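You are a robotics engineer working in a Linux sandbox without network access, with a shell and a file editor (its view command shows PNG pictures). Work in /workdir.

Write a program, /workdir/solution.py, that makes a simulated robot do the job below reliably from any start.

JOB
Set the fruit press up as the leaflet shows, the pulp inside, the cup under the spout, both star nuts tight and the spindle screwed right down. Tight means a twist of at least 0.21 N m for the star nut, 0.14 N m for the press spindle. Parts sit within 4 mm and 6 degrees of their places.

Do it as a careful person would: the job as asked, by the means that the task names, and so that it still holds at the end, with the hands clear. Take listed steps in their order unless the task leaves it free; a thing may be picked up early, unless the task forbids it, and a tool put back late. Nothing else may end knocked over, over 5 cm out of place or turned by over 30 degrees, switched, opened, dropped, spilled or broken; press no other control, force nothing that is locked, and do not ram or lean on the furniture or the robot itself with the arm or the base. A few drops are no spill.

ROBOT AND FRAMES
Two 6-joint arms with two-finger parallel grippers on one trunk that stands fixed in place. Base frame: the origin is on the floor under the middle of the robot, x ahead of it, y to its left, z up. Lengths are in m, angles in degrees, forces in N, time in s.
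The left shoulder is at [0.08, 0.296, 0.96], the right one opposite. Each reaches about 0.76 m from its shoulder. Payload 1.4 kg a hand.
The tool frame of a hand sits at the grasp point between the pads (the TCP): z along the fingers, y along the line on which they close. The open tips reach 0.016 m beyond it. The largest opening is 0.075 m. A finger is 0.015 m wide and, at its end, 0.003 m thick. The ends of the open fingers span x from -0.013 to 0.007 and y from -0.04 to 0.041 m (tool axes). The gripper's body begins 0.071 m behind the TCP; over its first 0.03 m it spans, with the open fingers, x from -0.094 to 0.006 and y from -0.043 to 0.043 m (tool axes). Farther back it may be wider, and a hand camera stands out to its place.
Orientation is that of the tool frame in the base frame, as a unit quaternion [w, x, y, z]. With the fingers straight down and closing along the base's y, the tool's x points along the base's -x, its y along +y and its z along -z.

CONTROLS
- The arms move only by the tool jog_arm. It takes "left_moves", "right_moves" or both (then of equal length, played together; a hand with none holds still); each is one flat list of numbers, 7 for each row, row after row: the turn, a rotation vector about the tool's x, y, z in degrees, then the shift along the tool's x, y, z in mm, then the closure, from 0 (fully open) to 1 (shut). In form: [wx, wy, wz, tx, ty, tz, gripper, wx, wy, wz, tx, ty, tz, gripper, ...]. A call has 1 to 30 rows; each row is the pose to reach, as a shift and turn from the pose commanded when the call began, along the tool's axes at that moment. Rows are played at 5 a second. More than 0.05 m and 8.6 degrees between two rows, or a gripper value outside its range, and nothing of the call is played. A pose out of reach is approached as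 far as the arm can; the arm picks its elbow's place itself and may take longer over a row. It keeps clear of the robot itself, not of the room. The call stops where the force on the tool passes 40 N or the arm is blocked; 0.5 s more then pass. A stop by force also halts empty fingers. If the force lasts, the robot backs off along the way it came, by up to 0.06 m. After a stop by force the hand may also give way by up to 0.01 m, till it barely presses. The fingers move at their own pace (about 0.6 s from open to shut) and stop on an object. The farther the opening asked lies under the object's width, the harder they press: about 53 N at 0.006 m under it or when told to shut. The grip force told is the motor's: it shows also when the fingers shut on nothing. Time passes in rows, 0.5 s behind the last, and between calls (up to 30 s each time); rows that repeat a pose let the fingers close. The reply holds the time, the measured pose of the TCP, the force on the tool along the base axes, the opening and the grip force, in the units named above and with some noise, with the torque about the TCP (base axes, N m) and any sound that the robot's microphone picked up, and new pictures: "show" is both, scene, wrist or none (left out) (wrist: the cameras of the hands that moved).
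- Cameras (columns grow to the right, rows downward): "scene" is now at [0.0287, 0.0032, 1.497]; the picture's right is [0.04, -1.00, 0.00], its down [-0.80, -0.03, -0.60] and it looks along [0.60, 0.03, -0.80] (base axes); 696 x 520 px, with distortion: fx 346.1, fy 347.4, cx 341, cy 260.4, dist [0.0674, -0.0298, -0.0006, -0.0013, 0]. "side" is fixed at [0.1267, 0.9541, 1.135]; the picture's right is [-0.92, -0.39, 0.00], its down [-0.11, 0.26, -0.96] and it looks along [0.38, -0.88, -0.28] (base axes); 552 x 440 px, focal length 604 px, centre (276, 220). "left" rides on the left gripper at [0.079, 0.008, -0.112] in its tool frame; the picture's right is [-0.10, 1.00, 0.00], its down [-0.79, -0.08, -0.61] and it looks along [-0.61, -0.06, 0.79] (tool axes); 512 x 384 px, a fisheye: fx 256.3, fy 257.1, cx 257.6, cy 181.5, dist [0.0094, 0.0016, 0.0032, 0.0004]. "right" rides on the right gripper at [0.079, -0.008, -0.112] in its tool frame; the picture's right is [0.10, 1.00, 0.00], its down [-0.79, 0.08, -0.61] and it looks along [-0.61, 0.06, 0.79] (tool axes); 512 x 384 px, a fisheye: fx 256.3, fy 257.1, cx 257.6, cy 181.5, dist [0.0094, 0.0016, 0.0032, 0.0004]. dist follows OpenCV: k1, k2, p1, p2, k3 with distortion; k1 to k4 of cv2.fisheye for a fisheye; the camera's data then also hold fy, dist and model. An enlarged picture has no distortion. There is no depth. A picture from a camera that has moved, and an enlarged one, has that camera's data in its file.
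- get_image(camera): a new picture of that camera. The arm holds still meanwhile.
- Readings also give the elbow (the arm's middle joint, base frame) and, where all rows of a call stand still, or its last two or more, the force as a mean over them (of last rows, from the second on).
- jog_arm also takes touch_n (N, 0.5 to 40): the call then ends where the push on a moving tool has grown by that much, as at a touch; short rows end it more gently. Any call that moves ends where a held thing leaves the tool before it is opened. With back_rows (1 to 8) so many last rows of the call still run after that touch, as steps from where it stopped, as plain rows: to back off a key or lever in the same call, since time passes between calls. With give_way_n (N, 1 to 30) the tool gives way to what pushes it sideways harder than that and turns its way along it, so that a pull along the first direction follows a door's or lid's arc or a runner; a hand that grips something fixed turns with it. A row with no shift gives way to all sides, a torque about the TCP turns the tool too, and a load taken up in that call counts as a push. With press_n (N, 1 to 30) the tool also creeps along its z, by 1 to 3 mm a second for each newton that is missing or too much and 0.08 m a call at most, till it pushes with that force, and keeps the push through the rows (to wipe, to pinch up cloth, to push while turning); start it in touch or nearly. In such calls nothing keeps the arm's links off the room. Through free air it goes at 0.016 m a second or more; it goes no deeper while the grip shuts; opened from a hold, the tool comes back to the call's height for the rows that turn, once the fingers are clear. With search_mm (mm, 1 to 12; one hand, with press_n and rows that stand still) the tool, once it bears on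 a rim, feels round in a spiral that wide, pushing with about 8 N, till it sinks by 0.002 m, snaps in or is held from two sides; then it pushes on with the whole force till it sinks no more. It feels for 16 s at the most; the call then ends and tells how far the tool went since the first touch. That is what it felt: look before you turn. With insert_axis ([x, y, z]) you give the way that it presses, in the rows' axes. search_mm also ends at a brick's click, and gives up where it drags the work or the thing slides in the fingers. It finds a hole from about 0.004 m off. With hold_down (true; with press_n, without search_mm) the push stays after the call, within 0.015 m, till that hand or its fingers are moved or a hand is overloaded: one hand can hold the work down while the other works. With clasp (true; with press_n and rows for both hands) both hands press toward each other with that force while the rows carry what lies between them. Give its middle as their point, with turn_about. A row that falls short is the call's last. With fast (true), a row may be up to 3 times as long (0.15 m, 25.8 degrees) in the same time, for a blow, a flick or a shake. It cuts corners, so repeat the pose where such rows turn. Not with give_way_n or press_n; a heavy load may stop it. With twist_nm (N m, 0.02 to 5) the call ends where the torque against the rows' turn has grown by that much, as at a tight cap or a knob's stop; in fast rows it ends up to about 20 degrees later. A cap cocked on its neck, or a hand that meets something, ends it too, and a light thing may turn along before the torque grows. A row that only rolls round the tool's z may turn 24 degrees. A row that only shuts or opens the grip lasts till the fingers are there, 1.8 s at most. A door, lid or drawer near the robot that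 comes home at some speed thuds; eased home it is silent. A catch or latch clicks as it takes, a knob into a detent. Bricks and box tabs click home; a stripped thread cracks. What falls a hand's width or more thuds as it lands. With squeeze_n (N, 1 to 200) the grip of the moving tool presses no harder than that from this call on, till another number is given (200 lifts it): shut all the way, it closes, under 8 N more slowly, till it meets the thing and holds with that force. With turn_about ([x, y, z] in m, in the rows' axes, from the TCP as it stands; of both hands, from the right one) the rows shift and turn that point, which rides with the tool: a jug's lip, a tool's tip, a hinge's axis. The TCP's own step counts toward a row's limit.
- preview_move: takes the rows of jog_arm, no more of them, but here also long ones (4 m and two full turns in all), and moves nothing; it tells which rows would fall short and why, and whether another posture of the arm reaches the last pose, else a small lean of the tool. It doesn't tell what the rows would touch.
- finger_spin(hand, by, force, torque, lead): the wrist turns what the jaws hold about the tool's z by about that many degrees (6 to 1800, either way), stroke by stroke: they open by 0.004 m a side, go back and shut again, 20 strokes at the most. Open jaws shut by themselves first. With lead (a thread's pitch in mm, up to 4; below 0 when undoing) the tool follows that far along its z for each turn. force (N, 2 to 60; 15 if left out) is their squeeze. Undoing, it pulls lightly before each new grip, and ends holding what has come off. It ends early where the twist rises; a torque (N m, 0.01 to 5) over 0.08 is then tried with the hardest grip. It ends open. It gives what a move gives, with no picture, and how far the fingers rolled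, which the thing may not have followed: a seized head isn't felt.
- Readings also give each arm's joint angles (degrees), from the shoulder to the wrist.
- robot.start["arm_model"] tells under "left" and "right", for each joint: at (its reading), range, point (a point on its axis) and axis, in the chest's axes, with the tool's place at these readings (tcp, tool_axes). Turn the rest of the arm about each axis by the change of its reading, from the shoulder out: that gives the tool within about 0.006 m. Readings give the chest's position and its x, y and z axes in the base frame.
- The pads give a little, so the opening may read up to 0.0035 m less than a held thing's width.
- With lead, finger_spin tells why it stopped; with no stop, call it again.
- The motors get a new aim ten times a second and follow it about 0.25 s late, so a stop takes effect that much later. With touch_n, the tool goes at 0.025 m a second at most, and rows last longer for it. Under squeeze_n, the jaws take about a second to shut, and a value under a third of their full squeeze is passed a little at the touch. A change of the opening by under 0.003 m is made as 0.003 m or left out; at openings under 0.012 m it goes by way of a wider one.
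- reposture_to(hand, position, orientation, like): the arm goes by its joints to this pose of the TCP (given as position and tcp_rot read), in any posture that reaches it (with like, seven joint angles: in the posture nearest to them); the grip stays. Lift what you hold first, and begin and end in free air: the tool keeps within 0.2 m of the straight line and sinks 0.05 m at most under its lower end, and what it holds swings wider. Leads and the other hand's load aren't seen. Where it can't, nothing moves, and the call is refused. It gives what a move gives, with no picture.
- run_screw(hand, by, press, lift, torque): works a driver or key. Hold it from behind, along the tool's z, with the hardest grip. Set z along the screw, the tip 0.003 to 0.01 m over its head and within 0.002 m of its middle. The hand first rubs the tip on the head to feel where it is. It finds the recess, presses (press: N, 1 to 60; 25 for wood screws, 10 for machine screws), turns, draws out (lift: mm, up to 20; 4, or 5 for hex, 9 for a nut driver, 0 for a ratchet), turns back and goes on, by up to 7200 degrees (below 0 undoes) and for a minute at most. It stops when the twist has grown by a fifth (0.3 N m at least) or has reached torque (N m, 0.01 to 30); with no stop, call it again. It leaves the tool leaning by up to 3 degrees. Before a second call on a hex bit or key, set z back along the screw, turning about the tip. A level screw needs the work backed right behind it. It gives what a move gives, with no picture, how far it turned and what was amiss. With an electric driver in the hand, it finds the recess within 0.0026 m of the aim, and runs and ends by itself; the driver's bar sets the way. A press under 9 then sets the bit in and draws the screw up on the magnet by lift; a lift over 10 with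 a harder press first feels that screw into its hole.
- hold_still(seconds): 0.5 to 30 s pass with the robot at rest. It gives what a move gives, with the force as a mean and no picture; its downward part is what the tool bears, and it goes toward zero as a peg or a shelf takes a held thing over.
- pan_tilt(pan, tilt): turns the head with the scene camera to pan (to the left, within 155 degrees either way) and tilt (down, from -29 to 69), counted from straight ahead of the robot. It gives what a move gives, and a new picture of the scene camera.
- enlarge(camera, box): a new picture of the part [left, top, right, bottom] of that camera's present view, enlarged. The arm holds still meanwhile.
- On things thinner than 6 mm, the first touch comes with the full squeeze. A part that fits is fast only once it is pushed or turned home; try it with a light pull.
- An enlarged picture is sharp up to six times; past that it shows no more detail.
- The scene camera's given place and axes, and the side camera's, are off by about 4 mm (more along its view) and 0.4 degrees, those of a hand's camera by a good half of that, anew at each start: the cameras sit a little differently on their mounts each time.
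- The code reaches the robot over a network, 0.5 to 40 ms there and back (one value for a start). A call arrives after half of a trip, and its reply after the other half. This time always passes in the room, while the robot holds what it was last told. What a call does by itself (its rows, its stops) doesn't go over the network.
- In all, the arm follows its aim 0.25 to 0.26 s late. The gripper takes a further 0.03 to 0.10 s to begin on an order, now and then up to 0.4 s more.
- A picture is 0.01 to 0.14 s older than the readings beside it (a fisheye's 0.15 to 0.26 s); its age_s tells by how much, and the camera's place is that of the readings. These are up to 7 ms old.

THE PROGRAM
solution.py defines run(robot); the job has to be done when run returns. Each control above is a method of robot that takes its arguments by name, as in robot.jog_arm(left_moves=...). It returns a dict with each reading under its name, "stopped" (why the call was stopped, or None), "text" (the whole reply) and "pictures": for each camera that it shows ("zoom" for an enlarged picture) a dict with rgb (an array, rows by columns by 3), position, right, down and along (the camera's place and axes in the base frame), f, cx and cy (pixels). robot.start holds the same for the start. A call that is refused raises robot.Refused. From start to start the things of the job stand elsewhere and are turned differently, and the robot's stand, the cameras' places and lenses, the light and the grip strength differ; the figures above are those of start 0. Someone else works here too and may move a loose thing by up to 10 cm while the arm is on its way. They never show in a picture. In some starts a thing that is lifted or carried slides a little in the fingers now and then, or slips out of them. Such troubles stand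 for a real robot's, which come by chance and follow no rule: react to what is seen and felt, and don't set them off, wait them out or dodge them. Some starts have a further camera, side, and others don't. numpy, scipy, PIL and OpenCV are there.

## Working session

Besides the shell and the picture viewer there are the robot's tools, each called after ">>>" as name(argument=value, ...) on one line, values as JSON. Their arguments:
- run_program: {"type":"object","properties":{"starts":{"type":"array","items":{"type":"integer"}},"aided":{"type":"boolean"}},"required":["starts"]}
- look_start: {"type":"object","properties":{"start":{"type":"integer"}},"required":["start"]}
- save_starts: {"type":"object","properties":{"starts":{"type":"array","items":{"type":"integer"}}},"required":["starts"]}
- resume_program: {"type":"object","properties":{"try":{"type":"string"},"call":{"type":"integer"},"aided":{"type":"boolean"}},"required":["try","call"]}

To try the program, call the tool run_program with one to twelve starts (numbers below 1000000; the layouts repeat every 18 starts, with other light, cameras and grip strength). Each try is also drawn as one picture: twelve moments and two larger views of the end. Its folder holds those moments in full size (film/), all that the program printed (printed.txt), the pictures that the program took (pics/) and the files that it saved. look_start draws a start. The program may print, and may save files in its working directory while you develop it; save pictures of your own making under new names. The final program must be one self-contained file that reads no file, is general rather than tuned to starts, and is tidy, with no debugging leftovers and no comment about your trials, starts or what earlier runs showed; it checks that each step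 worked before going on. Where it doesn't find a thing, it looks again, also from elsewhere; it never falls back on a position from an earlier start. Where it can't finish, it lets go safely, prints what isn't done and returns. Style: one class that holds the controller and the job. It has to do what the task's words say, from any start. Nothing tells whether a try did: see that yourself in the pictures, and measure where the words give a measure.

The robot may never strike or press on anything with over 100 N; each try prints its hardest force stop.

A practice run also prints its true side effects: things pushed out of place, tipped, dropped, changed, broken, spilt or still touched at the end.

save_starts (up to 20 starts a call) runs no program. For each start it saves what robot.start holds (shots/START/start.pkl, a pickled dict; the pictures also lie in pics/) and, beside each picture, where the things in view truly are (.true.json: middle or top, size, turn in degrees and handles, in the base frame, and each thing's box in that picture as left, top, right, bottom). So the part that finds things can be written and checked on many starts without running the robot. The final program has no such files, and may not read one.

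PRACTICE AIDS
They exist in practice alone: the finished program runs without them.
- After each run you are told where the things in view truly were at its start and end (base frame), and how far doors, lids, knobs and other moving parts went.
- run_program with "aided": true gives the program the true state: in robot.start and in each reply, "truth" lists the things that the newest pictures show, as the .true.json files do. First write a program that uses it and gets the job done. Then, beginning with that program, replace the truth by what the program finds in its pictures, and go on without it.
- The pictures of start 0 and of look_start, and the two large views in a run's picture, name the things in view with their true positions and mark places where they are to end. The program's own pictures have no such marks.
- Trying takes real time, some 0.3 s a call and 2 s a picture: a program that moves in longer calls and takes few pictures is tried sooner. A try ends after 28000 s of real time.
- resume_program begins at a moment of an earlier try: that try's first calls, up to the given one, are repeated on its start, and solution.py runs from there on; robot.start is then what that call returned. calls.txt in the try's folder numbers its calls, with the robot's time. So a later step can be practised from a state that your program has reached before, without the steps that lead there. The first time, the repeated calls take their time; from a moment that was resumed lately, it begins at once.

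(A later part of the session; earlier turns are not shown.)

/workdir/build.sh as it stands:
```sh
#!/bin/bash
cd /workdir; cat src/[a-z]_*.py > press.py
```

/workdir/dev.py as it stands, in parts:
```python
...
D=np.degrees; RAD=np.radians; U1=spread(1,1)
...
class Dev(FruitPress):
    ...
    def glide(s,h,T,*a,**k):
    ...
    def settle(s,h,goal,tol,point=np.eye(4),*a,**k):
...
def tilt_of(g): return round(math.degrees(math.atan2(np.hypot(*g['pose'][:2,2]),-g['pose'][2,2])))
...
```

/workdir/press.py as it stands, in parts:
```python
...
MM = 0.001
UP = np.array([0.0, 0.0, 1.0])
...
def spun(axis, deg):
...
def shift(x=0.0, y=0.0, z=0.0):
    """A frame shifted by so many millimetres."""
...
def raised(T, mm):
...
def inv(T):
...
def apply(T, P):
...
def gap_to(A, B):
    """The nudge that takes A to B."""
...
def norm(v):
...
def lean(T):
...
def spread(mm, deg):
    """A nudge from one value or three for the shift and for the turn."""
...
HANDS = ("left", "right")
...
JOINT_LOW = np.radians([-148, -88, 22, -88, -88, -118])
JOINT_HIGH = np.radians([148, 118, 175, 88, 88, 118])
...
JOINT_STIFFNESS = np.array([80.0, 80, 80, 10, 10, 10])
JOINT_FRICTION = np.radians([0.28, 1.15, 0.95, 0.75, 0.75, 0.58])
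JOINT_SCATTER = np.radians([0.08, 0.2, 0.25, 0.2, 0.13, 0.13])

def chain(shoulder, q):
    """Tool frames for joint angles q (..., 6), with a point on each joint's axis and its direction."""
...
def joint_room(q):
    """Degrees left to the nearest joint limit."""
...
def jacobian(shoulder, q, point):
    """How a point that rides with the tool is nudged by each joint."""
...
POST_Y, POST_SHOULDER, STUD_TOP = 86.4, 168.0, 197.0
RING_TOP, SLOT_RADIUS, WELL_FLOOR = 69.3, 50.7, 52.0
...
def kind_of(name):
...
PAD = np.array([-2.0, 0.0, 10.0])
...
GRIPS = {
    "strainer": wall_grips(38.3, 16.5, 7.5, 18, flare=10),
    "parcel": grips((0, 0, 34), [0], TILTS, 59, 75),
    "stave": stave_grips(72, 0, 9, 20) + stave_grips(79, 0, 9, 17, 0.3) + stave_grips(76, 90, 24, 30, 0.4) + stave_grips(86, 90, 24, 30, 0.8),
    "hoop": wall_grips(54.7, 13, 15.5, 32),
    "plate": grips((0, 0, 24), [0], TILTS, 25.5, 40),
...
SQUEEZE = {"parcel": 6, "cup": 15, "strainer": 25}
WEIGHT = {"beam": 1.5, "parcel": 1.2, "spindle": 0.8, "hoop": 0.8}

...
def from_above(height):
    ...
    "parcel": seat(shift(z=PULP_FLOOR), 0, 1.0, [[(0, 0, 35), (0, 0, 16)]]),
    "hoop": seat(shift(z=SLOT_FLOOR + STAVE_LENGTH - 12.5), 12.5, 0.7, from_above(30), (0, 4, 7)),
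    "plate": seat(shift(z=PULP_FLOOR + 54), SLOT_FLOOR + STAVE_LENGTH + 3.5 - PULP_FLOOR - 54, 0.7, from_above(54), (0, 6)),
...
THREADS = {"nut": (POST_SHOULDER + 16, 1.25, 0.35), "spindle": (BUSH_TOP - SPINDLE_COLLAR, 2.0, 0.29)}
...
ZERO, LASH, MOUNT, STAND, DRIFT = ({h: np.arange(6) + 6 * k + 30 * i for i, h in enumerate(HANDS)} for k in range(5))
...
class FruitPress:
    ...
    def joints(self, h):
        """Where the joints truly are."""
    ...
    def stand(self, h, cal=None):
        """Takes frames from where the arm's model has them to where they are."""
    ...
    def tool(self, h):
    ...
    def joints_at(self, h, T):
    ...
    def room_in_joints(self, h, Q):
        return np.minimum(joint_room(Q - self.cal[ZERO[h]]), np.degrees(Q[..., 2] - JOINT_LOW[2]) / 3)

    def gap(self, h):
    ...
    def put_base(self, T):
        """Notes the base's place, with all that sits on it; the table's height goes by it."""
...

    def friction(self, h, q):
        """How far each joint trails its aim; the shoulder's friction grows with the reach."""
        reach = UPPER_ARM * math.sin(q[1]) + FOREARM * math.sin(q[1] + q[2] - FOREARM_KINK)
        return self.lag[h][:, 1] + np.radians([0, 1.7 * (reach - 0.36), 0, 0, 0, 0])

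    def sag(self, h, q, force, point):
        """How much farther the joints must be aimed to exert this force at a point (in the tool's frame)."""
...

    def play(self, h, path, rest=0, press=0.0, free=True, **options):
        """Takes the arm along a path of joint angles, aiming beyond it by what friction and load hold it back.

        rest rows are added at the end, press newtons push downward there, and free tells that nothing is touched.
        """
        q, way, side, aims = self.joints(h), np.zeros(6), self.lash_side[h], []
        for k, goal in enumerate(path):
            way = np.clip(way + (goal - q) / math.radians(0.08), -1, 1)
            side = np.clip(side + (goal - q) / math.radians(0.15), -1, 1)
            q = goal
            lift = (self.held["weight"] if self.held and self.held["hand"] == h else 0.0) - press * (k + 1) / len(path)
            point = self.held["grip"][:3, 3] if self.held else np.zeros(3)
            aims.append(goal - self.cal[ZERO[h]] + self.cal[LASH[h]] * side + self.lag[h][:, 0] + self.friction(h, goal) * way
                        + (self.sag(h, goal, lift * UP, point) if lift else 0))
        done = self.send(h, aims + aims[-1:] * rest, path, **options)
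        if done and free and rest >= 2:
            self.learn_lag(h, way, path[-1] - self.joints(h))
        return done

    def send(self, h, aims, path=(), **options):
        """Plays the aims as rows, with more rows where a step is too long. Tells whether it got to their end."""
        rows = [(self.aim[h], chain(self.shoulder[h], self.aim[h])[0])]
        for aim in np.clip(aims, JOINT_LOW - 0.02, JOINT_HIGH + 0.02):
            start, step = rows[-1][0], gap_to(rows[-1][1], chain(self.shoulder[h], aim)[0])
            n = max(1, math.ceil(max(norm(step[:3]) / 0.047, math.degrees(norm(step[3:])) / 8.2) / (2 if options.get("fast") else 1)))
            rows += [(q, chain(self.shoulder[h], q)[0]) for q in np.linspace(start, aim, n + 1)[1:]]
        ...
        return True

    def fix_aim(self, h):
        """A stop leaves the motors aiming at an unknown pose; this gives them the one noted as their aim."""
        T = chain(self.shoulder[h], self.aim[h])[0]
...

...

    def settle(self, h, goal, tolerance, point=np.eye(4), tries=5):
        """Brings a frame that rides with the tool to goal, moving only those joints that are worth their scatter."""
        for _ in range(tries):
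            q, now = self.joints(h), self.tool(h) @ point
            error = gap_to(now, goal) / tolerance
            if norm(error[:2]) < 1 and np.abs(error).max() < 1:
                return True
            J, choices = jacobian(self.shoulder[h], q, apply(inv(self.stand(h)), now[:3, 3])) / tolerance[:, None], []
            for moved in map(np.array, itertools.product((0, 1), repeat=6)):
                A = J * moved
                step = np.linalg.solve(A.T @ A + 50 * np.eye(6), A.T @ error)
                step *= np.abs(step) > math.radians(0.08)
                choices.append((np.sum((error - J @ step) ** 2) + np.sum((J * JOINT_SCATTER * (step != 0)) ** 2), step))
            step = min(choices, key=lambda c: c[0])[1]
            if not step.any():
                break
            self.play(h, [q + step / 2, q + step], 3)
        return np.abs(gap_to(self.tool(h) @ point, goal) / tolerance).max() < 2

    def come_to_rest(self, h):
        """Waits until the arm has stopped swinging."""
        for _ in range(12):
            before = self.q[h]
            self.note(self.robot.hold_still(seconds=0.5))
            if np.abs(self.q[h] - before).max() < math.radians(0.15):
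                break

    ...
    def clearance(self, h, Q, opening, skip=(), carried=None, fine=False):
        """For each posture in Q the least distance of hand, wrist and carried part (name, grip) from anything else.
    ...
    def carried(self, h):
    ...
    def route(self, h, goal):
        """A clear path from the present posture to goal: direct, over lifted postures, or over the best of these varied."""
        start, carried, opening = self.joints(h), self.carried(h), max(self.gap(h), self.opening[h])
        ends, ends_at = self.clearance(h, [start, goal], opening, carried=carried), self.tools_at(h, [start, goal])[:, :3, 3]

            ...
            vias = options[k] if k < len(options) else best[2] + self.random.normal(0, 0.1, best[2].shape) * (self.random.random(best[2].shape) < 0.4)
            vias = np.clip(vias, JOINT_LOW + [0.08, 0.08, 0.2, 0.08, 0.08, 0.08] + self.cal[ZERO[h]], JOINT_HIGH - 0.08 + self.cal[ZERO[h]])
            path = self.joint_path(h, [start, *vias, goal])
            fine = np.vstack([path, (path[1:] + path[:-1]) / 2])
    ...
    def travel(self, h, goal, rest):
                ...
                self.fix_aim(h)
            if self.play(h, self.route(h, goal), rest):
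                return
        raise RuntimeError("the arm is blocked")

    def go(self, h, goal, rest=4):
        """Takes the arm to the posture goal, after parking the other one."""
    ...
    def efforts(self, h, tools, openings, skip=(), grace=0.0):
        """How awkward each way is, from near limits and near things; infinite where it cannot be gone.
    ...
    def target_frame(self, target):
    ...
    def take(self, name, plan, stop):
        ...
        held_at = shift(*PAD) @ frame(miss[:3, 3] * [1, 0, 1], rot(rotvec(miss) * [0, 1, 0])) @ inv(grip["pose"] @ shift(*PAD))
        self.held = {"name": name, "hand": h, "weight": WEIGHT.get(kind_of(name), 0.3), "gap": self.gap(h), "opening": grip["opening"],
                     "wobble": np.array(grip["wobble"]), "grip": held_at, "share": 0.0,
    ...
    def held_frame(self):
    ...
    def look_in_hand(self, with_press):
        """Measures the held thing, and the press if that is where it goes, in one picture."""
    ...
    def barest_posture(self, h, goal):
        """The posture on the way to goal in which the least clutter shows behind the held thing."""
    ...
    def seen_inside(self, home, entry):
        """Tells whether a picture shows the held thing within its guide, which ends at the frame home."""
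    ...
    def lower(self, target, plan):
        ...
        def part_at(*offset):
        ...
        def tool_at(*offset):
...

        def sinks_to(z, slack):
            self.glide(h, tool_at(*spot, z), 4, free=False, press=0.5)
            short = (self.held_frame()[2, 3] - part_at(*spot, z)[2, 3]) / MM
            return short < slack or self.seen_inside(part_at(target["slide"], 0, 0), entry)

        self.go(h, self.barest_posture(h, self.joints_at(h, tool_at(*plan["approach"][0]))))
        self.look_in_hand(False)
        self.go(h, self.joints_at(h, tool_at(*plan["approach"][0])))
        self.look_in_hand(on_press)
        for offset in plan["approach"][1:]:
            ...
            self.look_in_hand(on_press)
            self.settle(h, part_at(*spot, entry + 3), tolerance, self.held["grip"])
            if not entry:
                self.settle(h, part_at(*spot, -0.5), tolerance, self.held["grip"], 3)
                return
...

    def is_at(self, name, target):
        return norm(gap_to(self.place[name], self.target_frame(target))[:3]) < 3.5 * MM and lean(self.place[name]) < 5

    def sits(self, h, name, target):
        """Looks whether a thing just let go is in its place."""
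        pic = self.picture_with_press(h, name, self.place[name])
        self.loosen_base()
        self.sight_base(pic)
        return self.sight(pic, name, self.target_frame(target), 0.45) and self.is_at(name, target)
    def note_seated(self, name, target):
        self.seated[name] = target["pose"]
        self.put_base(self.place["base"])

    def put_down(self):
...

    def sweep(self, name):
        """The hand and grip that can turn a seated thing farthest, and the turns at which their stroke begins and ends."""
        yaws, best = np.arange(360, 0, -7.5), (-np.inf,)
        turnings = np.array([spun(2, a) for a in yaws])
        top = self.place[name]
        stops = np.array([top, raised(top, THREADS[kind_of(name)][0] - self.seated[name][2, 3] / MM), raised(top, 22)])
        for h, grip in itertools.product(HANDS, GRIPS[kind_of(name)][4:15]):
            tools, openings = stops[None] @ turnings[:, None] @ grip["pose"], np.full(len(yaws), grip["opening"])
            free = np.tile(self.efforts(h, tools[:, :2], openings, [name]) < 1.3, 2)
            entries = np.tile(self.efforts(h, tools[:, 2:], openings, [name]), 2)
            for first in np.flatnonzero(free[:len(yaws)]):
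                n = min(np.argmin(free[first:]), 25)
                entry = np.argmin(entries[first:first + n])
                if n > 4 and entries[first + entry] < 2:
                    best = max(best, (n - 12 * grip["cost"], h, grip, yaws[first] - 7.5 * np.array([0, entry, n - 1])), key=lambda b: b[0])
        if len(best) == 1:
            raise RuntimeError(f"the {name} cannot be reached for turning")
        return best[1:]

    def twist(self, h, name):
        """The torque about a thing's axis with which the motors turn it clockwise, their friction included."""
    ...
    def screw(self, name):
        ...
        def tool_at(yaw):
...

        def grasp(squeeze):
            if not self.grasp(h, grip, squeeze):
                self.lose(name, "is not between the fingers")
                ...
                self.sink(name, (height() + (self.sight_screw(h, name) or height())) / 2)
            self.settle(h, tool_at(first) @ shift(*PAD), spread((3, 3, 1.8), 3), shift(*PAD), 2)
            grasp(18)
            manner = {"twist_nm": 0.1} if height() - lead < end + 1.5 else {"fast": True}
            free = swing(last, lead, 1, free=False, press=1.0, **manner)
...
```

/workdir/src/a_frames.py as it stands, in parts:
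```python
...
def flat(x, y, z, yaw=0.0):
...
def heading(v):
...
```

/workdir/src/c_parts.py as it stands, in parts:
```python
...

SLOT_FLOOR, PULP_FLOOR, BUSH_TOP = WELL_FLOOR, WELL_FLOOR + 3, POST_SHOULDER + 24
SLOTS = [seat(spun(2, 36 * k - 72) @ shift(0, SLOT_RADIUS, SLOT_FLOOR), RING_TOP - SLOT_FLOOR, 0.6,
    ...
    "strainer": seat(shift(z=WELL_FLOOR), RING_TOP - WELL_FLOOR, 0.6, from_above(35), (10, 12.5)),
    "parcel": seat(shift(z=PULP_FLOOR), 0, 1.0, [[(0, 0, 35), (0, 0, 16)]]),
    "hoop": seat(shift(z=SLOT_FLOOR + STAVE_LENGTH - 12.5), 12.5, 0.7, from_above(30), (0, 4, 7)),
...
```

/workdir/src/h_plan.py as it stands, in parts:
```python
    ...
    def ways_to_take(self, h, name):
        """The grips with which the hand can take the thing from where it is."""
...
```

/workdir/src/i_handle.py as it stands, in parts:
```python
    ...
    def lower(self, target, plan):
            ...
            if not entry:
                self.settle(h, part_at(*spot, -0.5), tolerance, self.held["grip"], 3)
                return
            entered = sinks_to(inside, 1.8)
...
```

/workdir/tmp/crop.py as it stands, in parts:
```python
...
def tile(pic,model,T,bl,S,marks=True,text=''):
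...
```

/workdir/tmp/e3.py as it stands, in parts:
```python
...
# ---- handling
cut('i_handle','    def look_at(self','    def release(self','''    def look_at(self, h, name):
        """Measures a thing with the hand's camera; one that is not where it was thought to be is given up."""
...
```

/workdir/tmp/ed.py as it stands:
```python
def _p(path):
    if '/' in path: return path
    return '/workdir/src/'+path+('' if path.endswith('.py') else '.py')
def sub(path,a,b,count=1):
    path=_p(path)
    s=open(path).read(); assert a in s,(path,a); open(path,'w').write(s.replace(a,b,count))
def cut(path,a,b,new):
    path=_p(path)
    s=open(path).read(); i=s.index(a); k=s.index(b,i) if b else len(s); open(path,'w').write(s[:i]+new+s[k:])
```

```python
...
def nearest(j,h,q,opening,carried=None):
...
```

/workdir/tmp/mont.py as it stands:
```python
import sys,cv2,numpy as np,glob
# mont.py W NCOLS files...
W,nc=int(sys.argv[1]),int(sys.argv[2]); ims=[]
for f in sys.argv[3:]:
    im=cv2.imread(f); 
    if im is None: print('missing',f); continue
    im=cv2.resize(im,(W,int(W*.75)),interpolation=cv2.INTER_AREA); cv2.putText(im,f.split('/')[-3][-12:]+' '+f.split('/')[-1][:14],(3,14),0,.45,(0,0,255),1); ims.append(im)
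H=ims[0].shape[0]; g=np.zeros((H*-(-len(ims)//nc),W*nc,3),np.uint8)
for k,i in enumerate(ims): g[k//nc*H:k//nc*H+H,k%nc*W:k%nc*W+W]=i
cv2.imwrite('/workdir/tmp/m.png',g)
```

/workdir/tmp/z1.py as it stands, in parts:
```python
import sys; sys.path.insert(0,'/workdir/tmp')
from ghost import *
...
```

```bash
cd /workdir; cp -r src old/src_035; cat > tmp/e1.py <<'EOF'
import sys; sys.path.insert(0,'/workdir/tmp')
from ed import *
sub('c_parts','from_above(30), (0, 4, 7)),','from_above(30), (7,)),')
sub('c_parts','WEIGHT = {"beam": 1.5, "parcel": 1.2, "spindle": 0.8, "hoop": 0.8}',
 'WEIGHT = {"beam": 1.8, "parcel": 1.2, "spindle": 0.8, "hoop": 0.85, "plate": 0.55, "strainer": 0.5, "cup": 0.3, "stave": 0.2, "nut": 0.2}')
sub('i_handle','WEIGHT.get(kind_of(name), 0.3)','WEIGHT[kind_of(name)]')
sub('b_z_arm','''JOINT_FRICTION = np.radians([0.28, 1.15, 0.95, 0.75, 0.75, 0.58])
''','''# A joint trails its aim by so much at the usual lever on which it bears the hand, and by more for each metre of lever beyond that.
JOINT_FRICTION = np.radians([0.33, 1.15, 0.96, 0.86, 0.65, 0.56])
USUAL_LEVER = np.array([0, 0.4, 0.33, 0.06, 0.02, 0])
FRICTION_GROWTH = np.radians([0, 3.1, 2.7, 4.0, 5.5, 0])
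HAND_MIDDLE = np.array([-0.04, 0, -0.1])
''')
cut('f_core','    def friction(self, h, q):','    def play(','''    def lag_at(self, h, q, way, lift, point):
        """How far beyond q the joints must be aimed, coming this way, to get there and lift so many newtons at a point of the tool."""
        T = chain(self.shoulder[h], q)[0]
        hand, load = (jacobian(self.shoulder[h], q, apply(T, p))[2] for p in (HAND_MIDDLE, point))
        friction = self.lag[h][:, 1] + FRICTION_GROWTH * (np.abs(hand) - USUAL_LEVER)
        return self.lag[h][:, 0] + friction * way + load * lift / JOINT_STIFFNESS

''')
sub('f_core','def play(self, h, path, rest=0, press=0.0, free=True, **options):','def play(self, h, path, rest=0, press=0.0, free=True, beyond=0.0, **options):')
sub('f_core','''        """Takes the arm along a path of joint angles, aiming beyond it by what friction and load hold it back.
''','''        """Takes the arm along a path of joint angles, aiming past it by what friction and load hold it back, and by beyond.
''')
sub('f_core','''            aims.append(goal - self.cal[ZERO[h]] + self.cal[LASH[h]] * side + self.lag[h][:, 0] + self.friction(h, goal) * way
                        + (self.sag(h, goal, lift * UP, point) if lift else 0))
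''','''            aims.append(goal - self.cal[ZERO[h]] + self.cal[LASH[h]] * side + self.lag_at(h, goal, way, lift, point) + beyond)
''')
sub('f_core','np.clip(aims, JOINT_LOW - 0.02, JOINT_HIGH + 0.02)','np.clip(aims, JOINT_LOW + 0.005, JOINT_HIGH - 0.005)')
sub('f_core','''        return np.minimum(joint_room(Q - self.cal[ZERO[h]]), np.degrees(Q[..., 2] - JOINT_LOW[2]) / 3)
''','''        """The limits hold for the joints' readings and for their true angles; a nearly straight elbow counts as a limit."""
        return np.min([joint_room(Q), joint_room(Q - self.cal[ZERO[h]]), np.degrees(Q[..., 2] - JOINT_LOW[2]) / 3], 0)
''')
sub('f_core','''            vias = np.clip(vias, JOINT_LOW + [0.08, 0.08, 0.2, 0.08, 0.08, 0.08] + self.cal[ZERO[h]], JOINT_HIGH - 0.08 + self.cal[ZERO[h]])
''','''            vias = np.clip(vias, JOINT_LOW + [0.08, 0.08, 0.2, 0.08, 0.08, 0.08] + zero.clip(0), JOINT_HIGH - 0.08 + zero.clip(max=0))
''')
sub('f_core','''        start, carried, opening = self.joints(h), self.carried(h), max(self.gap(h), self.opening[h])
''','''        start, zero, carried, opening = self.joints(h), self.cal[ZERO[h]], self.carried(h), max(self.gap(h), self.opening[h])
''')
sub('f_core','''            if self.play(h, self.route(h, goal), rest):
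                return
''','''            if self.play(h, self.route(h, goal), rest):
                self.fix_aim(h)
                return
''')
sub('f_core','"""A stop leaves the motors aiming at an unknown pose; this gives them the one noted as their aim."""',
 '"""A stop, or a row that falls short, leaves the motors aiming at an unknown pose; this gives them the one noted as their aim."""')
cut('f_core','    def settle(self','    def come_to_rest','''    def settle(self, h, goal, tolerance, point=np.eye(4), tries=5):
        """Brings a frame that rides with the tool to goal, moving only those joints that are worth their scatter.

        A joint that sticks is aimed farther each time.
        """
        beyond = np.zeros(6)
        for _ in range(tries):
            q, now = self.joints(h), self.tool(h) @ point
            error = gap_to(now, goal) / tolerance
            if norm(error[:2]) < 1 and np.abs(error).max() < 1:
                return True
            J, choices = jacobian(self.shoulder[h], q, apply(inv(self.stand(h)), now[:3, 3])) / tolerance[:, None], []
            for moved in map(np.array, itertools.product((0, 1), repeat=6)):
                A = J * moved
                step = np.linalg.solve(A.T @ A + 50 * np.eye(6), A.T @ error)
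                step *= np.abs(step) > math.radians(0.08)
                choices.append((np.sum((error - J @ step) ** 2) + np.sum((J * JOINT_SCATTER * (step != 0)) ** 2), step))
            step = min(choices, key=lambda c: c[0])[1]
            if not step.any():
                break
            beyond *= beyond * step > 0
            self.play(h, [q + step / 2, q + step], 3, beyond=beyond)
            beyond = (beyond + 0.25 * JOINT_FRICTION * np.sign(step)) * ((self.joints(h) - q) * step < 0.3 * step ** 2)
        return np.abs(gap_to(self.tool(h) @ point, goal) / tolerance).max() < 2

''')
# lowering
sub('i_handle','''        def sinks_to(z, slack):
            self.glide(h, tool_at(*spot, z), 4, free=False, press=0.5)
            short = (self.held_frame()[2, 3] - part_at(*spot, z)[2, 3]) / MM
            return short < slack or self.seen_inside(part_at(target["slide"], 0, 0), entry)

        self.go(h, self.barest_posture(h, self.joints_at(h, tool_at(*plan["approach"][0]))))
        self.look_in_hand(False)
        self.go(h, self.joints_at(h, tool_at(*plan["approach"][0])))
''','''        def short_of(z):
            miss = (self.held_frame() - part_at(*spot, z))[:3, 3] / MM
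            if norm(miss[:2]) > 6:
                raise RuntimeError(f"the {name} has caught on something")
            return miss[2]

        def sinks_to(z, slack):
            self.glide(h, tool_at(*spot, z), 4, free=False, press=0.5)
            return short_of(z) < slack or self.seen_inside(part_at(target["slide"], 0, 0), entry)

        def start():
            Q = self.joints_at(h, [raised(tool_at(*plan["approach"][0]), mm) for mm in (16, 8, 0)])
            return Q[np.argmax(self.clearance(h, Q, self.gap(h), carried=self.carried(h)) + (self.room_in_joints(h, Q) - 4).clip(max=0) / 100)]

        self.go(h, self.barest_posture(h, start()))
        self.look_in_hand(False)
        self.go(h, start())
''')
sub('i_handle','''            self.settle(h, part_at(*spot, entry + 3), tolerance, self.held["grip"])
            if not entry:''','''            self.settle(h, part_at(*spot, entry + 3), tolerance, self.held["grip"])
            short_of(entry + 3)
            if not entry:''')
cut('i_handle','    def is_at(self','    def sits(self','''    def is_at(self, name, target):
        """A screwed part may have gone down its thread already."""
        off = gap_to(self.target_frame(target), self.place[name])[:3] / MM
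        if kind_of(name) in THREADS:
            off[2] -= np.clip(off[2], THREADS[kind_of(name)][0] - target["pose"][2, 3] / MM, 0)
        return norm(off) < 3.5 and lean(self.place[name]) < 5

''')
sub('i_handle','''        self.seated[name] = target["pose"]
        self.put_base(self.place["base"])
''','''        sunk = (self.target_frame(target) - self.place[name])[2, 3] / MM - 1.5 if kind_of(name) in THREADS else 0
        self.seated[name] = raised(target["pose"], -max(0, sunk))
        self.put_base(self.place["base"])
''')
cut('j_screw','    def sweep(self','    def twist(','''    def sweep(self, name):
        """The hand and grip that turn a seated thing farthest at ease, and the turns at which they begin, come in and end."""
        yaws, best = np.arange(360, 0, -7.5), (-np.inf,)
        turnings = np.array([spun(2, a) for a in yaws])
        top = self.place[name]
        stops = np.array([top, raised(top, THREADS[kind_of(name)][0] - self.seated[name][2, 3] / MM), raised(top, 22)])
        for h, grip in itertools.product(HANDS, GRIPS[kind_of(name)][4:15]):
            tools, openings = stops[None] @ turnings[:, None] @ grip["pose"], np.full(len(yaws), grip["opening"])
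            ease = ((self.room_in_joints(h, self.joints_at(h, tools[:, :2])).min(1) - 8) / 2).clip(max=1)
            worth = np.tile(np.where(self.efforts(h, tools[:, :2], openings, [name]) < 1.3, ease, -np.inf), 2)
            entries = np.tile(self.efforts(h, tools[:, 2:], openings, [name]), 2)
            for first, n in itertools.product(range(len(yaws)), range(6, 26)):
                score, entry = worth[first:first + n].sum() - 12 * grip["cost"], np.argmin(entries[first:first + n])
                if score > best[0] and entries[first + entry] < 2:
                    best = (score, h, grip, yaws[first] - 7.5 * np.array([0, entry, n - 1]))
        if len(best) == 1:
            raise RuntimeError(f"the {name} cannot be reached for turning")
        return best[1:]

''')
sub('j_screw','''        def grasp(squeeze):
            if not''','''        def centred(yaw):
            return self.settle(h, tool_at(yaw) @ shift(*PAD), spread((3, 3, 1.8), 3), shift(*PAD), 2)

        def grasp(squeeze):
            if not''')
sub('j_screw','''            self.settle(h, tool_at(first) @ shift(*PAD), spread((3, 3, 1.8), 3), shift(*PAD), 2)
            grasp(18)
''','''            if not centred(first):
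                self.fix_aim(h)
                if not centred(first) and not centred(first):
                    raise RuntimeError(f"the fingers do not get around the {name}")
            grasp(18)
''')
EOF
python tmp/e1.py && ./build.sh && grep -n "self.sag\|self.friction" press.py dev.py; for s in 18 28 34 35 38 33; do echo == $s; awk '/CHOOSE parcel/{f=1} f{print} /SITS parcel/{f=0}' runs/031_start$s/log.txt | grep -E "CHOOSE|TRUTH|SITS" | cut -c1-170; done
```

```text
== 18
[82 195s] CHOOSE parcel -> seat left tilt 42 w 59 drop 0 via (0, 0, 35) effort 1.0 at 679.4 289.5
[88 217s]   looked TRUTH parcel 0.6 -1.5 -0.4 tilt 0 est 0.0 yaw -40.0 off 3.4 -3.6 -2.0
[95 229s]   held 1.2 0.6 1.5 0.8 2.0 0.8 TRUTH parcel 2.0 -1.0 2.7 tilt 1 est 2.4 yaw -40.0 off 3.4 -3.6 -2.0
[98 237s]   held 1.1 0.6 1.4 0.8 1.8 0.8 TRUTH parcel -0.5 -1.1 1.3 tilt 2 est 1.6 yaw -39.8 off 1.6 -3.6 -0.6
[102 241s]   held 1.1 0.5 1.3 0.8 1.7 0.8 TRUTH parcel -0.4 -0.3 0.3 tilt 2 est 1.0 yaw -39.9 off 1.6 -3.7 -0.7
[114 258s] SITS parcel True 0.3 1.0 1.2 targetTRUTH parcel -3.0 -0.8 -1.5 tilt 0 est 0.0 yaw -42.0 off 1.7 -3.8 -0.7
== 28
[80 185s] CHOOSE parcel -> seat left tilt 42 w 59 drop 0 via (0, 0, 35) effort 0.8 at 525.4 153.0
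[86 203s]   looked TRUTH parcel -4.0 2.7 -0.5 tilt 0 est 0.0 yaw -23.0 off -4.2 -6.3 -1.9
[93 216s]   held 1.2 0.6 1.5 0.8 2.0 0.8 TRUTH parcel -4.2 2.5 0.9 tilt 0 est 1.2 yaw -37.7 off -4.2 -6.3 -1.9
[97 226s]   held 1.9 0.6 2.0 1.0 3.5 1.0 TRUTH parcel -2.0 0.9 1.0 tilt 1 est 5.9 yaw -33.2 off -4.1 -6.3 -1.9
[101 230s]   held 1.6 0.6 1.8 1.0 2.9 1.0 TRUTH parcel -1.8 0.7 0.4 tilt 4 est 0.8 yaw -34.2 off -4.1 -6.2 -1.9
[109 241s] SITS parcel True 0.6 0.4 2.0 targetTRUTH parcel -4.4 0.3 -1.5 tilt 0 est 0.0 yaw -34.0 off -4.0 -6.3 -2.0
== 34
[115 225s] CHOOSE parcel -> seat right tilt 42 w 59 drop 0 via (0, 0, 35) effort 1.2 at 538.7 94.7
[119 237s]   looked TRUTH parcel 2.0 -0.7 0.2 tilt 0 est 0.0 yaw 17.2 off -1.3 2.2 -1.3
[126 247s]   looked TRUTH parcel 1.4 2.0 0.7 tilt 0 est 0.1 yaw 17.2 off -1.3 2.2 -1.3
[152 290s] CHOOSE parcel -> seat left tilt 54 w 59 drop 0 via (0, 0, 35) effort 1.1 at 580.6 109.5
[156 300s]   looked TRUTH parcel -3.7 0.4 -0.8 tilt 0 est 0.1 yaw 20.6 off -1.6 2.3 -1.3
[170 321s]   held 1.2 0.7 1.5 0.8 2.1 0.8 TRUTH parcel -2.2 0.0 0.5 tilt 13 est 13.4 yaw -40.8 off -1.6 2.3 -1.3
[174 330s]   held 1.1 0.6 1.4 0.8 1.9 0.8 TRUTH parcel -2.8 0.2 1.9 tilt 2 est 0.3 yaw -35.1 off -1.4 2.4 -1.4
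[179 336s]   held 1.1 0.6 1.4 0.8 1.8 0.7 TRUTH parcel -2.5 0.4 1.4 tilt 1 est 0.3 yaw -35.9 off -1.3 2.3 -1.6
[191 353s] SITS parcel True 0.3 0.3 1.9 targetTRUTH parcel -4.0 0.4 -1.5 tilt 0 est 0.0 yaw -34.0 off -1.3 2.4 -1.4
== 35
[84 196s] CHOOSE parcel -> seat left tilt 42 w 59 drop 0 via (0, 0, 35) effort 0.8 at 591.9 286.4
[89 212s]   looked TRUTH parcel 3.1 1.5 -0.0 tilt 0 est 0.0 yaw -20.4 off 11.4 5.3 -4.1
[99 230s]   held 1.2 0.6 1.5 0.8 2.0 0.8 TRUTH parcel 2.4 0.1 2.9 tilt 1 est 2.9 yaw -19.8 off 11.4 5.3 -4.1
[103 239s]   held 1.1 0.5 1.4 0.8 1.8 0.8 TRUTH parcel -0.3 -0.2 1.1 tilt 2 est 1.3 yaw -20.3 off 11.1 5.2 -3.9
[107 244s]   held 1.1 0.5 1.3 0.7 1.7 0.8 TRUTH parcel -0.6 0.4 0.5 tilt 3 est 0.7 yaw -20.2 off 11.0 5.1 -3.8
[114 253s] SITS parcel True 0.3 -0.3 1.8 targetTRUTH parcel -3.2 0.6 -1.5 tilt 0 est 0.0 yaw -22.0 off 11.1 4.9 -4.4
== 38
[86 207s] CHOOSE parcel -> seat left tilt 48 w 59 drop 0 via (0, 0, 35) effort 0.8 at 475.0 355.3
[91 224s]   looked TRUTH parcel 1.8 2.0 -0.4 tilt 0 est 0.0 yaw 29.8 off -0.1 4.1 -0.6
[99 237s]   held 1.2 0.6 1.5 0.8 2.0 0.8 TRUTH parcel 3.3 2.2 1.7 tilt 0 est 0.8 yaw 44.2 off -0.1 4.1 -0.6
[103 248s]   held 1.1 0.5 1.4 0.8 1.8 0.7 TRUTH parcel -0.7 -0.5 0.8 tilt 1 est 0.5 yaw 45.0 off 0.1 4.0 -0.7
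[107 253s]   held 1.0 0.5 1.3 0.8 1.7 0.7 TRUTH parcel 0.2 -0.1 0.1 tilt 1 est 0.4 yaw 44.9 off 0.2 4.0 -1.0
[114 262s] SITS parcel True 0.4 -0.0 1.3 targetTRUTH parcel -3.0 -0.4 -1.5 tilt 0 est 0.0 yaw -44.0 off 0.0 4.0 -0.8
== 33
[77 164s] CHOOSE parcel -> seat left tilt 54 w 59 drop 0 via (0, 0, 35) effort 0.9 at 484.0 467.5
[82 182s]   looked TRUTH parcel -7.0 0.8 -1.5 tilt 0 est 0.0 yaw 43.2 off -6.2 -3.0 -1.5
[90 196s]   held 1.2 0.6 1.5 0.8 2.0 0.8 TRUTH parcel -3.8 0.7 0.2 tilt 11 est 11.4 yaw -31.8 off -6.2 -3.0 -1.5
[95 206s]   held 1.1 0.6 1.4 0.8 1.8 0.8 TRUTH parcel 0.5 0.5 -0.1 tilt 1 est 0.5 yaw -31.4 off -5.5 -3.0 -1.8
[99 211s]   held 1.0 0.5 1.4 0.8 1.7 0.7 TRUTH parcel 0.5 1.0 -0.5 tilt 1 est 1.0 yaw -31.2 off -5.4 -3.0 -2.1
[111 226s] SITS parcel True -0.3 -1.9 2.6 targetTRUTH parcel 0.3 3.0 -1.5 tilt 0 est 0.0 yaw -29.0 off -5.4 -2.4 -1.1
```

```bash
cd /workdir; for s in 18 35 38 25 32 37 40 42 31; do echo == $s; awk '/CHOOSE parcel/{f=1} f{print} /SITS parcel/{f=0}' runs/031_start$s/log.txt | grep -E "CHOOSE|held|settle|glide|SITS" | (read a; echo $a | cut -c1-80; tail -4) | cut -c1-150; done
```

```text
== 18
[82 195s] CHOOSE parcel -> seat left tilt 42 w 59 drop 0 via (0, 0, 35) effort 1
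[102 241s]   held 1.1 0.5 1.3 0.8 1.7 0.8 TRUTH parcel -0.4 -0.3 0.3 tilt 2 est 1.0 yaw -39.9 off 1.6 -3.7 -0.7
[107 249s]   settle True 5 0.2 2.6 0.8 0.2 1.0 0.1 -> -0.1 -0.0 1.5 -0.4 1.2 -0.2
[110 254s]   settle False 3 -0.1 -0.0 5.0 -0.4 1.2 -0.2 -> 1.5 -0.4 3.5 -0.0 0.0 2.0
[114 258s] SITS parcel True 0.3 1.0 1.2 targetTRUTH parcel -3.0 -0.8 -1.5 tilt 0 est 0.0 yaw -42.0 off 1.7 -3.8 -0.7
== 35
[84 196s] CHOOSE parcel -> seat left tilt 42 w 59 drop 0 via (0, 0, 35) effort 0
[105 243s]   glide 0.2 0.1 -13.6 err 0.4 -0.6 -0.0 0.0 0.1 -0.2 F 1.3 0.2 3.2 
[107 244s]   held 1.1 0.5 1.3 0.7 1.7 0.8 TRUTH parcel -0.6 0.4 0.5 tilt 3 est 0.7 yaw -20.2 off 11.0 5.1 -3.8
[110 249s]   settle False 3 0.2 -0.6 3.5 -0.1 0.7 -0.2 -> 1.5 -0.4 3.1 -0.6 -0.2 1.5
[114 253s] SITS parcel True 0.3 -0.3 1.8 targetTRUTH parcel -3.2 0.6 -1.5 tilt 0 est 0.0 yaw -22.0 off 11.1 4.9 -4.4
== 38
[86 207s] CHOOSE parcel -> seat left tilt 48 w 59 drop 0 via (0, 0, 35) effort 0
[105 252s]   glide -0.2 -0.4 -14.1 err 0.2 -0.5 0.3 0.0 -0.1 -0.1 F 1.5 -1.7 2.1 
[107 253s]   held 1.0 0.5 1.3 0.8 1.7 0.7 TRUTH parcel 0.2 -0.1 0.1 tilt 1 est 0.4 yaw 44.9 off 0.2 4.0 -1.0
[110 258s]   settle False 3 0.0 -0.9 3.1 -0.0 0.4 -0.1 -> 2.9 0.1 2.8 0.4 0.4 -1.2
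[114 262s] SITS parcel True 0.4 -0.0 1.3 targetTRUTH parcel -3.0 -0.4 -1.5 tilt 0 est 0.0 yaw -44.0 off 0.0 4.0 -0.8
== 25
[80 171s] CHOOSE parcel -> seat left tilt 54 w 59 drop 0 via (0, 0, 35) effort 0
[104 223s]   held 1.5 0.6 1.8 1.1 2.6 1.0 TRUTH parcel -0.1 -0.5 -0.9 tilt 2 est 1.9 yaw -10.8 off -16.3 -4.2 3.3
[105 224s]   settle True 1 -1.0 1.7 0.6 -0.1 1.9 0.2 -> -0.1 0.3 1.4 -0.6 1.7 0.5
[108 229s]   settle True 3 -0.1 0.3 4.9 -0.6 1.7 0.5 -> 0.7 0.4 2.0 0.3 0.5 0.9
[112 233s] SITS parcel True 0.2 -0.3 0.9 targetTRUTH parcel -0.0 0.8 -1.5 tilt 0 est 0.0 yaw -12.0 off -16.2 -4.3 3.1
== 32
[96 216s] CHOOSE parcel -> seat left tilt 54 w 59 drop 0 via (0, 0, 35) effort 0
[116 260s]   glide 0.0 -0.1 -14.4 err 0.6 -1.0 1.7 -0.0 0.0 -0.1 F 2.0 -2.1 2.9 
[118 261s]   held 1.0 0.5 1.4 0.8 1.7 0.7 TRUTH parcel 0.5 -0.1 -0.4 tilt 0 est 0.4 yaw -25.2 off 0.2 5.4 0.9
[121 266s]   settle True 3 0.4 -0.8 4.6 -0.0 0.4 -0.2 -> 0.2 -0.9 2.1 -0.2 0.6 0.3
[127 273s] SITS parcel True 0.2 -0.5 2.6 targetTRUTH parcel 1.0 -0.2 -1.5 tilt 0 est 0.0 yaw -26.0 off -0.0 5.4 0.8
== 37
[85 180s] CHOOSE parcel -> seat left tilt 24 w 59 drop 0 via (0, 0, 35) effort 0
[104 214s]   held 1.0 0.5 1.4 0.7 1.8 0.8 TRUTH parcel -0.8 0.0 -1.2 tilt 2 est 0.1 yaw -18.7 off 4.9 -1.8 0.3
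[105 216s]   settle True 1 0.1 0.5 -1.7 -0.0 -0.1 0.3 -> -0.2 0.1 -1.2 -0.2 -0.0 0.5
[108 221s]   settle True 3 -0.2 0.1 2.3 -0.2 -0.0 0.5 -> -0.4 -0.4 1.4 -0.5 0.2 2.9
[112 225s] SITS parcel True -0.5 0.4 -0.4 targetTRUTH parcel -0.6 -0.4 -1.5 tilt 0 est 0.0 yaw 8.0 off 4.8 -1.7 0.7
== 40
[97 235s] CHOOSE parcel -> seat left tilt 30 w 59 drop 0 via (0, 0, 35) effort 0
[115 282s]   glide -1.0 -0.3 -13.5 err 0.8 -0.4 -0.1 -0.2 -0.2 0.0 F 1.7 -0.4 1.0 
[117 282s]   held 1.0 0.5 1.4 0.7 1.7 0.8 TRUTH parcel -0.5 0.4 -1.8 tilt 2 est 0.4 yaw -19.0 off -4.0 -2.0 -1.5
[120 288s]   settle True 3 0.6 -0.3 3.2 -0.4 -0.2 0.0 -> 1.1 0.1 1.6 -0.2 -0.3 -0.4
[124 292s] SITS parcel True 1.1 0.4 -1.0 targetTRUTH parcel 0.8 -0.8 -1.5 tilt 0 est 0.0 yaw -3.0 off -4.0 -1.9 -1.6
== 42
[83 199s] CHOOSE parcel -> seat left tilt 24 w 59 drop 0 via (0, 0, 35) effort 0
[102 240s]   held 1.0 0.5 1.4 0.7 1.8 0.8 TRUTH parcel 0.7 0.1 -1.7 tilt 2 est 0.3 yaw 8.0 off -5.9 -2.8 0.7
[103 241s]   settle True 1 -0.6 0.4 -2.2 -0.3 0.1 -0.0 -> -0.2 0.2 -1.3 -0.3 0.1 -0.1
[104 243s]   settle True 1 -0.2 0.2 2.2 -0.3 0.1 -0.1 -> 0.0 -0.1 1.2 -0.3 -0.4 -2.8
[109 248s] SITS parcel True -0.3 1.1 -1.4 targetTRUTH parcel 1.0 -0.5 -1.5 tilt 0 est 0.0 yaw -19.0 off -5.8 -2.7 0.7
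== 31
[80 194s] CHOOSE parcel -> seat right tilt 24 w 59 drop 0 via (0, 0, 35) effort 
[97 229s]   glide 0.5 0.2 -13.1 err 1.1 -0.5 -0.2 -0.1 -0.1 -0.2 F 0.3 0.7 1.8 
[99 230s]   held 1.0 0.5 1.4 0.7 1.8 0.8 TRUTH parcel 0.2 0.5 -2.0 tilt 1 est 0.5 yaw -39.1 off -3.5 -0.1 -1.4
[100 232s]   settle True 1 0.9 -0.4 3.0 0.3 -0.3 -0.1 -> 0.5 0.1 0.7 0.4 -0.3 1.5
[104 236s] SITS parcel True -0.2 -0.5 -0.4 targetTRUTH parcel 0.0 0.1 -1.5 tilt 0 est 0.0 yaw -11.0 off -3.6 -0.1 -1.2
```

```bash
cd /workdir; cat > tmp/e2.py <<'EOF'
import sys; sys.path.insert(0,'/workdir/tmp')
from ed import *
sub('c_parts','WELL_FLOOR, WELL_FLOOR + 3, POST_SHOULDER + 24','WELL_FLOOR, WELL_FLOOR + 4, POST_SHOULDER + 24')
sub('c_parts','[[(0, 0, 35), (0, 0, 16)]]),','[[(0, 0, 35), (0, 0, 16)]], (3,)),')
sub('i_handle','''                self.settle(h, part_at(*spot, -0.5), tolerance, self.held["grip"], 3)
''','''                self.settle(h, part_at(*spot, plan["drop"] or -0.5), tolerance, self.held["grip"], 3)
''')
EOF
python tmp/e2.py; ./build.sh; grep -E "CHOOSE|SITS|PRINT|FOUND|SURVEY|FAILED|END|inspect|CHECKP" runs/031_start31/log.txt | tail -32 | cut -c1-200; cat tmp/g1.py
```

```text
[347 690s] SITS stave6 True -0.2 0.2 0.4 targetTRUTH stave6 0.4 0.8 -0.5 tilt 0 est 0.0 yaw -0.0 off -3.7 -0.4 -1.2
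[347 690s] CHECKPOINT 10 cpu 108
[347 690s] CHOOSE stave5 -> slot0 left tilt 30 w 9 drop 0 via (0, 28, 36) effort 1.0 at 373.9 200.3
[381 752s] SITS stave5 True -0.4 0.6 0.3 targetTRUTH stave5 -0.6 -0.1 -0.5 tilt 0 est 0.0 yaw 0.0 off -3.6 -0.2 -1.2
[381 752s] CHECKPOINT 11 cpu 111
[381 752s] CHOOSE stave0 -> slot9 left tilt 30 w 9 drop 0 via (0, 28, 36) effort 1.3 at 324.6 221.7
[409 803s] SITS stave0 True -0.5 0.3 -0.5 targetTRUTH stave0 0.2 -0.1 -0.5 tilt 0 est 0.0 yaw 0.0 off -3.2 -0.7 -1.8
[409 803s] CHECKPOINT 12 cpu 114
[409 803s] CHOOSE hoop -> seat right tilt 0 w 15.5 drop 0 via (0, 0, 30) effort 0.6 at 521.5 -383.7
[449 876s] SITS hoop True 1.8 -0.0 0.1 targetTRUTH hoop 0.3 2.3 -1.0 tilt 0 est 0.0 yaw 0.0 off -2.8 -0.4 -1.6
[449 876s] CHECKPOINT 13 cpu 121
[449 876s] CHOOSE plate -> seat right tilt 6 w 25.5 drop 0 via (0, 0, 54) effort 0.7 at 362.3 -328.1
[474 926s] SITS plate True -1.3 0.3 -0.1 targetTRUTH plate 1.9 -0.0 -1.5 tilt 0 est 0.0 yaw -1.0 off -3.1 -0.5 -1.6
[474 926s] CHECKPOINT 14 cpu 124
[474 926s] CHOOSE beam -> seat right tilt 12 w 30 drop 0 via (0, 0, 44) effort 0.9 at 248.6 -461.7
[502 978s] SITS beam True -0.8 -0.9 -0.3 targetTRUTH beam 1.0 0.1 -0.5 tilt 0 est 0.0 yaw 0.0 off -3.5 -0.5 -1.8
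[502 978s] CHECKPOINT 15 cpu 127
[502 978s] CHOOSE nut0 -> seat right tilt 18 w 29 drop 0 via (0, 0, 25) effort 0.7 at 236.7 -198.6
[527 1023s] SITS nut0 True 0.0 0.8 -0.1 target
[678 1364s] CHECKPOINT 16 cpu 134
[690 1378s] inspect nut1 188.0 -276.4 True 185.8 -276.1 741.3
[690 1378s] FOUND nut1 185.8 -276.1 741.3 lean 0
PRINT Trying again: no grip takes the nut1 to its place. 
PRINT Trying again: no grip takes the nut1 to its place. 
PRINT Trying again: no grip takes the nut1 to its place. 
PRINT Trying again: no grip takes the nut1 to its place. 
PRINT Trying again: no grip takes the nut1 to its place. 
PRINT Trying again: no grip takes the nut1 to its place. 
PRINT Trying again: no grip takes the nut1 to its place. 
PRINT Trying again: no grip takes the nut1 to its place. 
PRINT Stopped: too many attempts have failed. Not done: the second star nut, the spindle, the cup. 
[706 1396s] END cpu 141
from ghost import *
from fake import Fake
from multiprocessing import Pool
FOUND=pickle.load(open('/workdir/tmp/found2.pkl','rb'))
def world(k,cls=Ghost):
    j=cls(Fake(k)); pl,j.shapes['leaflet'],j.ground,j.table=FOUND[k]; j.place=dict(pl); j.racked={f"stave{k}":k for k in range(10)}; j.calibrated=set(HANDS)
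    j.q=dict(PARK); j.robot=Nothing(); j.last=dict(j.last); j.V=False; j.rows=0; j.trail=[]
    if 'nut1' not in j.place: j.place['nut1']=pickle.load(open('/workdir/tmp/found.pkl','rb'))[k][0]['nut1']
    return j
def brief(t): return f"{t[0][:3] if t[1][:4]!='slot' else ''}{t[1].replace('seat','').replace('slot','s')}:{t[2]['hand'][0]}{tilt_of(t[2]['grip'])}{'e' if t[2]['grip']['width']==24 else ''}/{t[2]['drop']}={t[2]['effort']:.1f}"
def one(k):
    j=world(k); t0=time.process_time(); out=[]; press.print=lambda *a: out.append(' '.join(a))
    j.run()
    return f"{k} cpu {time.process_time()-t0:.0f} rows {j.rows} "+' '.join(brief(t) for t in j.trail if t[2]['effort']>2.5 or t[1]=='spot' or t[0] in('cup','spindle'))+f' n={len(j.trail)} '+' '.join(out)
if __name__=='__main__':
    for o in Pool(2).imap(one,[int(a) for a in sys.argv[1:]] or range(18)): print(o,flush=True)
```

```bash
cd /workdir; cat > tmp/n31.py <<'EOF'
from ghost import *
j=load('031_start31/ck/16.pkl'); j.q=dict(PARK)
print({n:(T[:3,3]*1e3).round() for n,T in j.place.items() if 'stave' not in n}, D(j.cal[ZERO['right']]), j.cal[STAND['right']]/U1)
j.place['nut1']=flat(.1858,-.2761,j.table)
for h in HANDS:
    w=j.ways_to_take(h,'nut1'); print(h,[(tilt_of(x['grip']),round(x['effort'],1)) for x in w])
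h='right'; T=j.place['nut1']; out=[]
for g in GRIPS['nut']:
    for t in j.turnings('nut1'):
        Q=j.joints_at(h,[raised(T,z)@t@g['pose'] for z in (0,22,44)]); r=j.room_in_joints(h,Q).min()
        if r>-3:
            c=j.clearance(h,Q,g['opening'],fine=True)*1e3; out.append((round(min(c.min(),r-2),1),round(r,1),c.round(1),round(math.degrees(math.atan2(g['pose'][0,2],-g['pose'][2,2]))),round(heading(t[:3,0])),D(Q[0]).round(),nearest(j,h,Q[np.argmin(c)],g['opening'])))
for o in sorted(out,key=lambda o:-o[0])[:12]: print(o)
EOF
cd tmp; timeout 300 python n31.py; grep -h SURVEY ../runs/0[23]*/log.txt | grep -o "nut[01]([0-9]*,-*[0-9]*)" | sed 's/nut.//' | sort -t'(' -k2 -n | head -12 | tr '\n' ' '
```

```text
{'base': array([ 412., -144.,  741.]), 'rack': array([319., 145., 742.]), 'block': array([447., 132., 741.]), 'cup': array([ 435., -586.,  741.]), 'leaflet': array([  3.,  -4., 741.]), 'spindle': array([576.,  74., 745.]), 'strainer': array([ 412., -144.,  793.]), 'parcel': array([ 412., -144.,  796.]), 'hoop': array([ 412., -144.,  871.]), 'plate': array([ 412., -144.,  850.]), 'beam': array([ 412., -144.,  909.]), 'nut0': array([ 407., -230.,  925.])} [ 0.24  0.61 -0.38 -1.51  0.23 -3.19] [-4.34  0.84 -0.   -0.16 -0.58  0.  ]
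left []
right []
(np.float64(-13.3), np.float64(33.5), array([-13.3, -13.1, -12.8]), -18, 0, array([  6.,  25., 141.,  33.,   2.,   6.]), {'base': -9.9, 'rack': -9.9, 'block': -9.9})
(np.float64(-20.5), np.float64(37.4), array([-13. , -20.5, -20.5]), -24, 0, array([  6.,  31., 136.,  38.,   2.,   5.]), {'beam': -20.5, 'base': -4.2, 'rack': -4.2})
(np.float64(-21.3), np.float64(28.7), array([-21.3, -21.3, -15.5]), -36, 0, array([  5.,  43., 125.,  49.,   3.,   4.]), {'beam': -21.3, 'base': -8.0, 'nut0': -6.5})
(np.float64(-22.8), np.float64(24.0), array([-22.8, -22.8, -19.5]), -42, 0, array([  5.,  49., 119.,  55.,   3.,   3.]), {'beam': -22.8, 'nut0': -12.2, 'base': -10.9})
(np.float64(-23.0), np.float64(33.3), array([-12.2, -13.3, -23. ]), -30, 0, array([  5.,  37., 130.,  44.,   3.,   4.]), {'beam': -23.0, 'base': -3.9, 'rack': -3.9})
(np.float64(-23.3), np.float64(20.8), array([-23.3, -23.2, -23.1]), -48, -15, array([ -4.,  54., 115.,  59.,   9.,   8.]), {'base': -7.8, 'rack': -7.8, 'block': -7.8})
(np.float64(-24.1), np.float64(16.1), array([-24.1, -20.7, -20.6]), -54, -15, array([ -4.,  60., 110.,  65.,   9.,   6.]), {'base': -24.1, 'rack': -24.1, 'block': -24.1})
(np.float64(-24.1), np.float64(19.3), array([-24.1, -24.1, -24.1]), -48, 0, array([  5.,  54., 114.,  61.,   4.,   3.]), {'beam': -24.1, 'base': -15.2, 'nut0': -12.5})
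(np.float64(-24.2), np.float64(28.5), array([-24.2, -24.2, -24.2]), -36, 15, array([ 13.,  43., 124.,  50.,  -1.,  -2.]), {'base': -24.2, 'hoop': -20.0, 'stave9': -18.7})
(np.float64(-24.4), np.float64(33.2), array([-24.4, -24.3, -24.1]), -30, 15, array([ 13.,  37., 130.,  44.,  -1.,  -2.]), {'base': -15.6, 'stave9': -15.5, 'hoop': -8.5})
(np.float64(-24.8), np.float64(37.4), array([-24.8, -24.6, -24.4]), -24, 15, array([ 12.,  31., 135.,  38.,  -1.,  -3.]), {'stave9': -10.2, 'beam': -10.1, 'base': -8.3})
(np.float64(-24.9), np.float64(33.7), array([-24.9, -24.6, -24.3]), -18, 15, array([ 12.,  25., 141.,  33.,  -1.,  -3.]), {'base': -8.7, 'rack': -8.7, 'block': -8.7})
(229,29) (230,262) (233,-196) (234,-195) (234,261) (234,28) (239,18) (240,-142) (240,-142) (240,-142) (241,-142) (242,14) 
```

```bash
cd /workdir; grep SURVEY runs/*_start13/log.txt runs/*_start31/log.txt | cut -c1-330; ls runs/031_start31/pics | tail -22 | tr '\n' ' '; python tmp/mont.py 500 3 $(ls runs/031_start31/pics/*scene.png | head -2) $(ls runs/031_start31/pics/*.png | grep -E "/(679|690|689|688)_") $(ls runs/031_start31/pics/*scene.png | tail -1)
```

```text
runs/024_start31/log.txt:[11 11s] SURVEY base(409,-141) rack(318,144) beam(244,-459) plate(358,-325) hoop(518,-381) strainer(347,-457) parcel(550,-163) block(444,135) cup(431,-584) spindle(573,76) nut0(233,-196) nut1(??) yaw 176
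runs/031_start31/log.txt:[12 15s] SURVEY base(409,-141) rack(318,143) beam(245,-459) plate(359,-325) hoop(518,-381) strainer(347,-456) parcel(550,-163) block(445,134) cup(431,-584) spindle(574,76) nut0(234,-195) nut1(??) yaw 176
752_zoom.json 752_zoom.png 753_scene.json 753_scene.png 754_zoom.json 754_zoom.png 755_scene.json 755_scene.png 756_zoom.json 756_zoom.png 757_scene.json 757_scene.png 758_zoom.json 758_zoom.png 759_scene.json 759_scene.png 760_zoom.json 760_zoom.png 761_scene.json 761_scene.png 762_zoom.json 762_zoom.png grep: runs/*_start13/log.txt: No such file or directory
```

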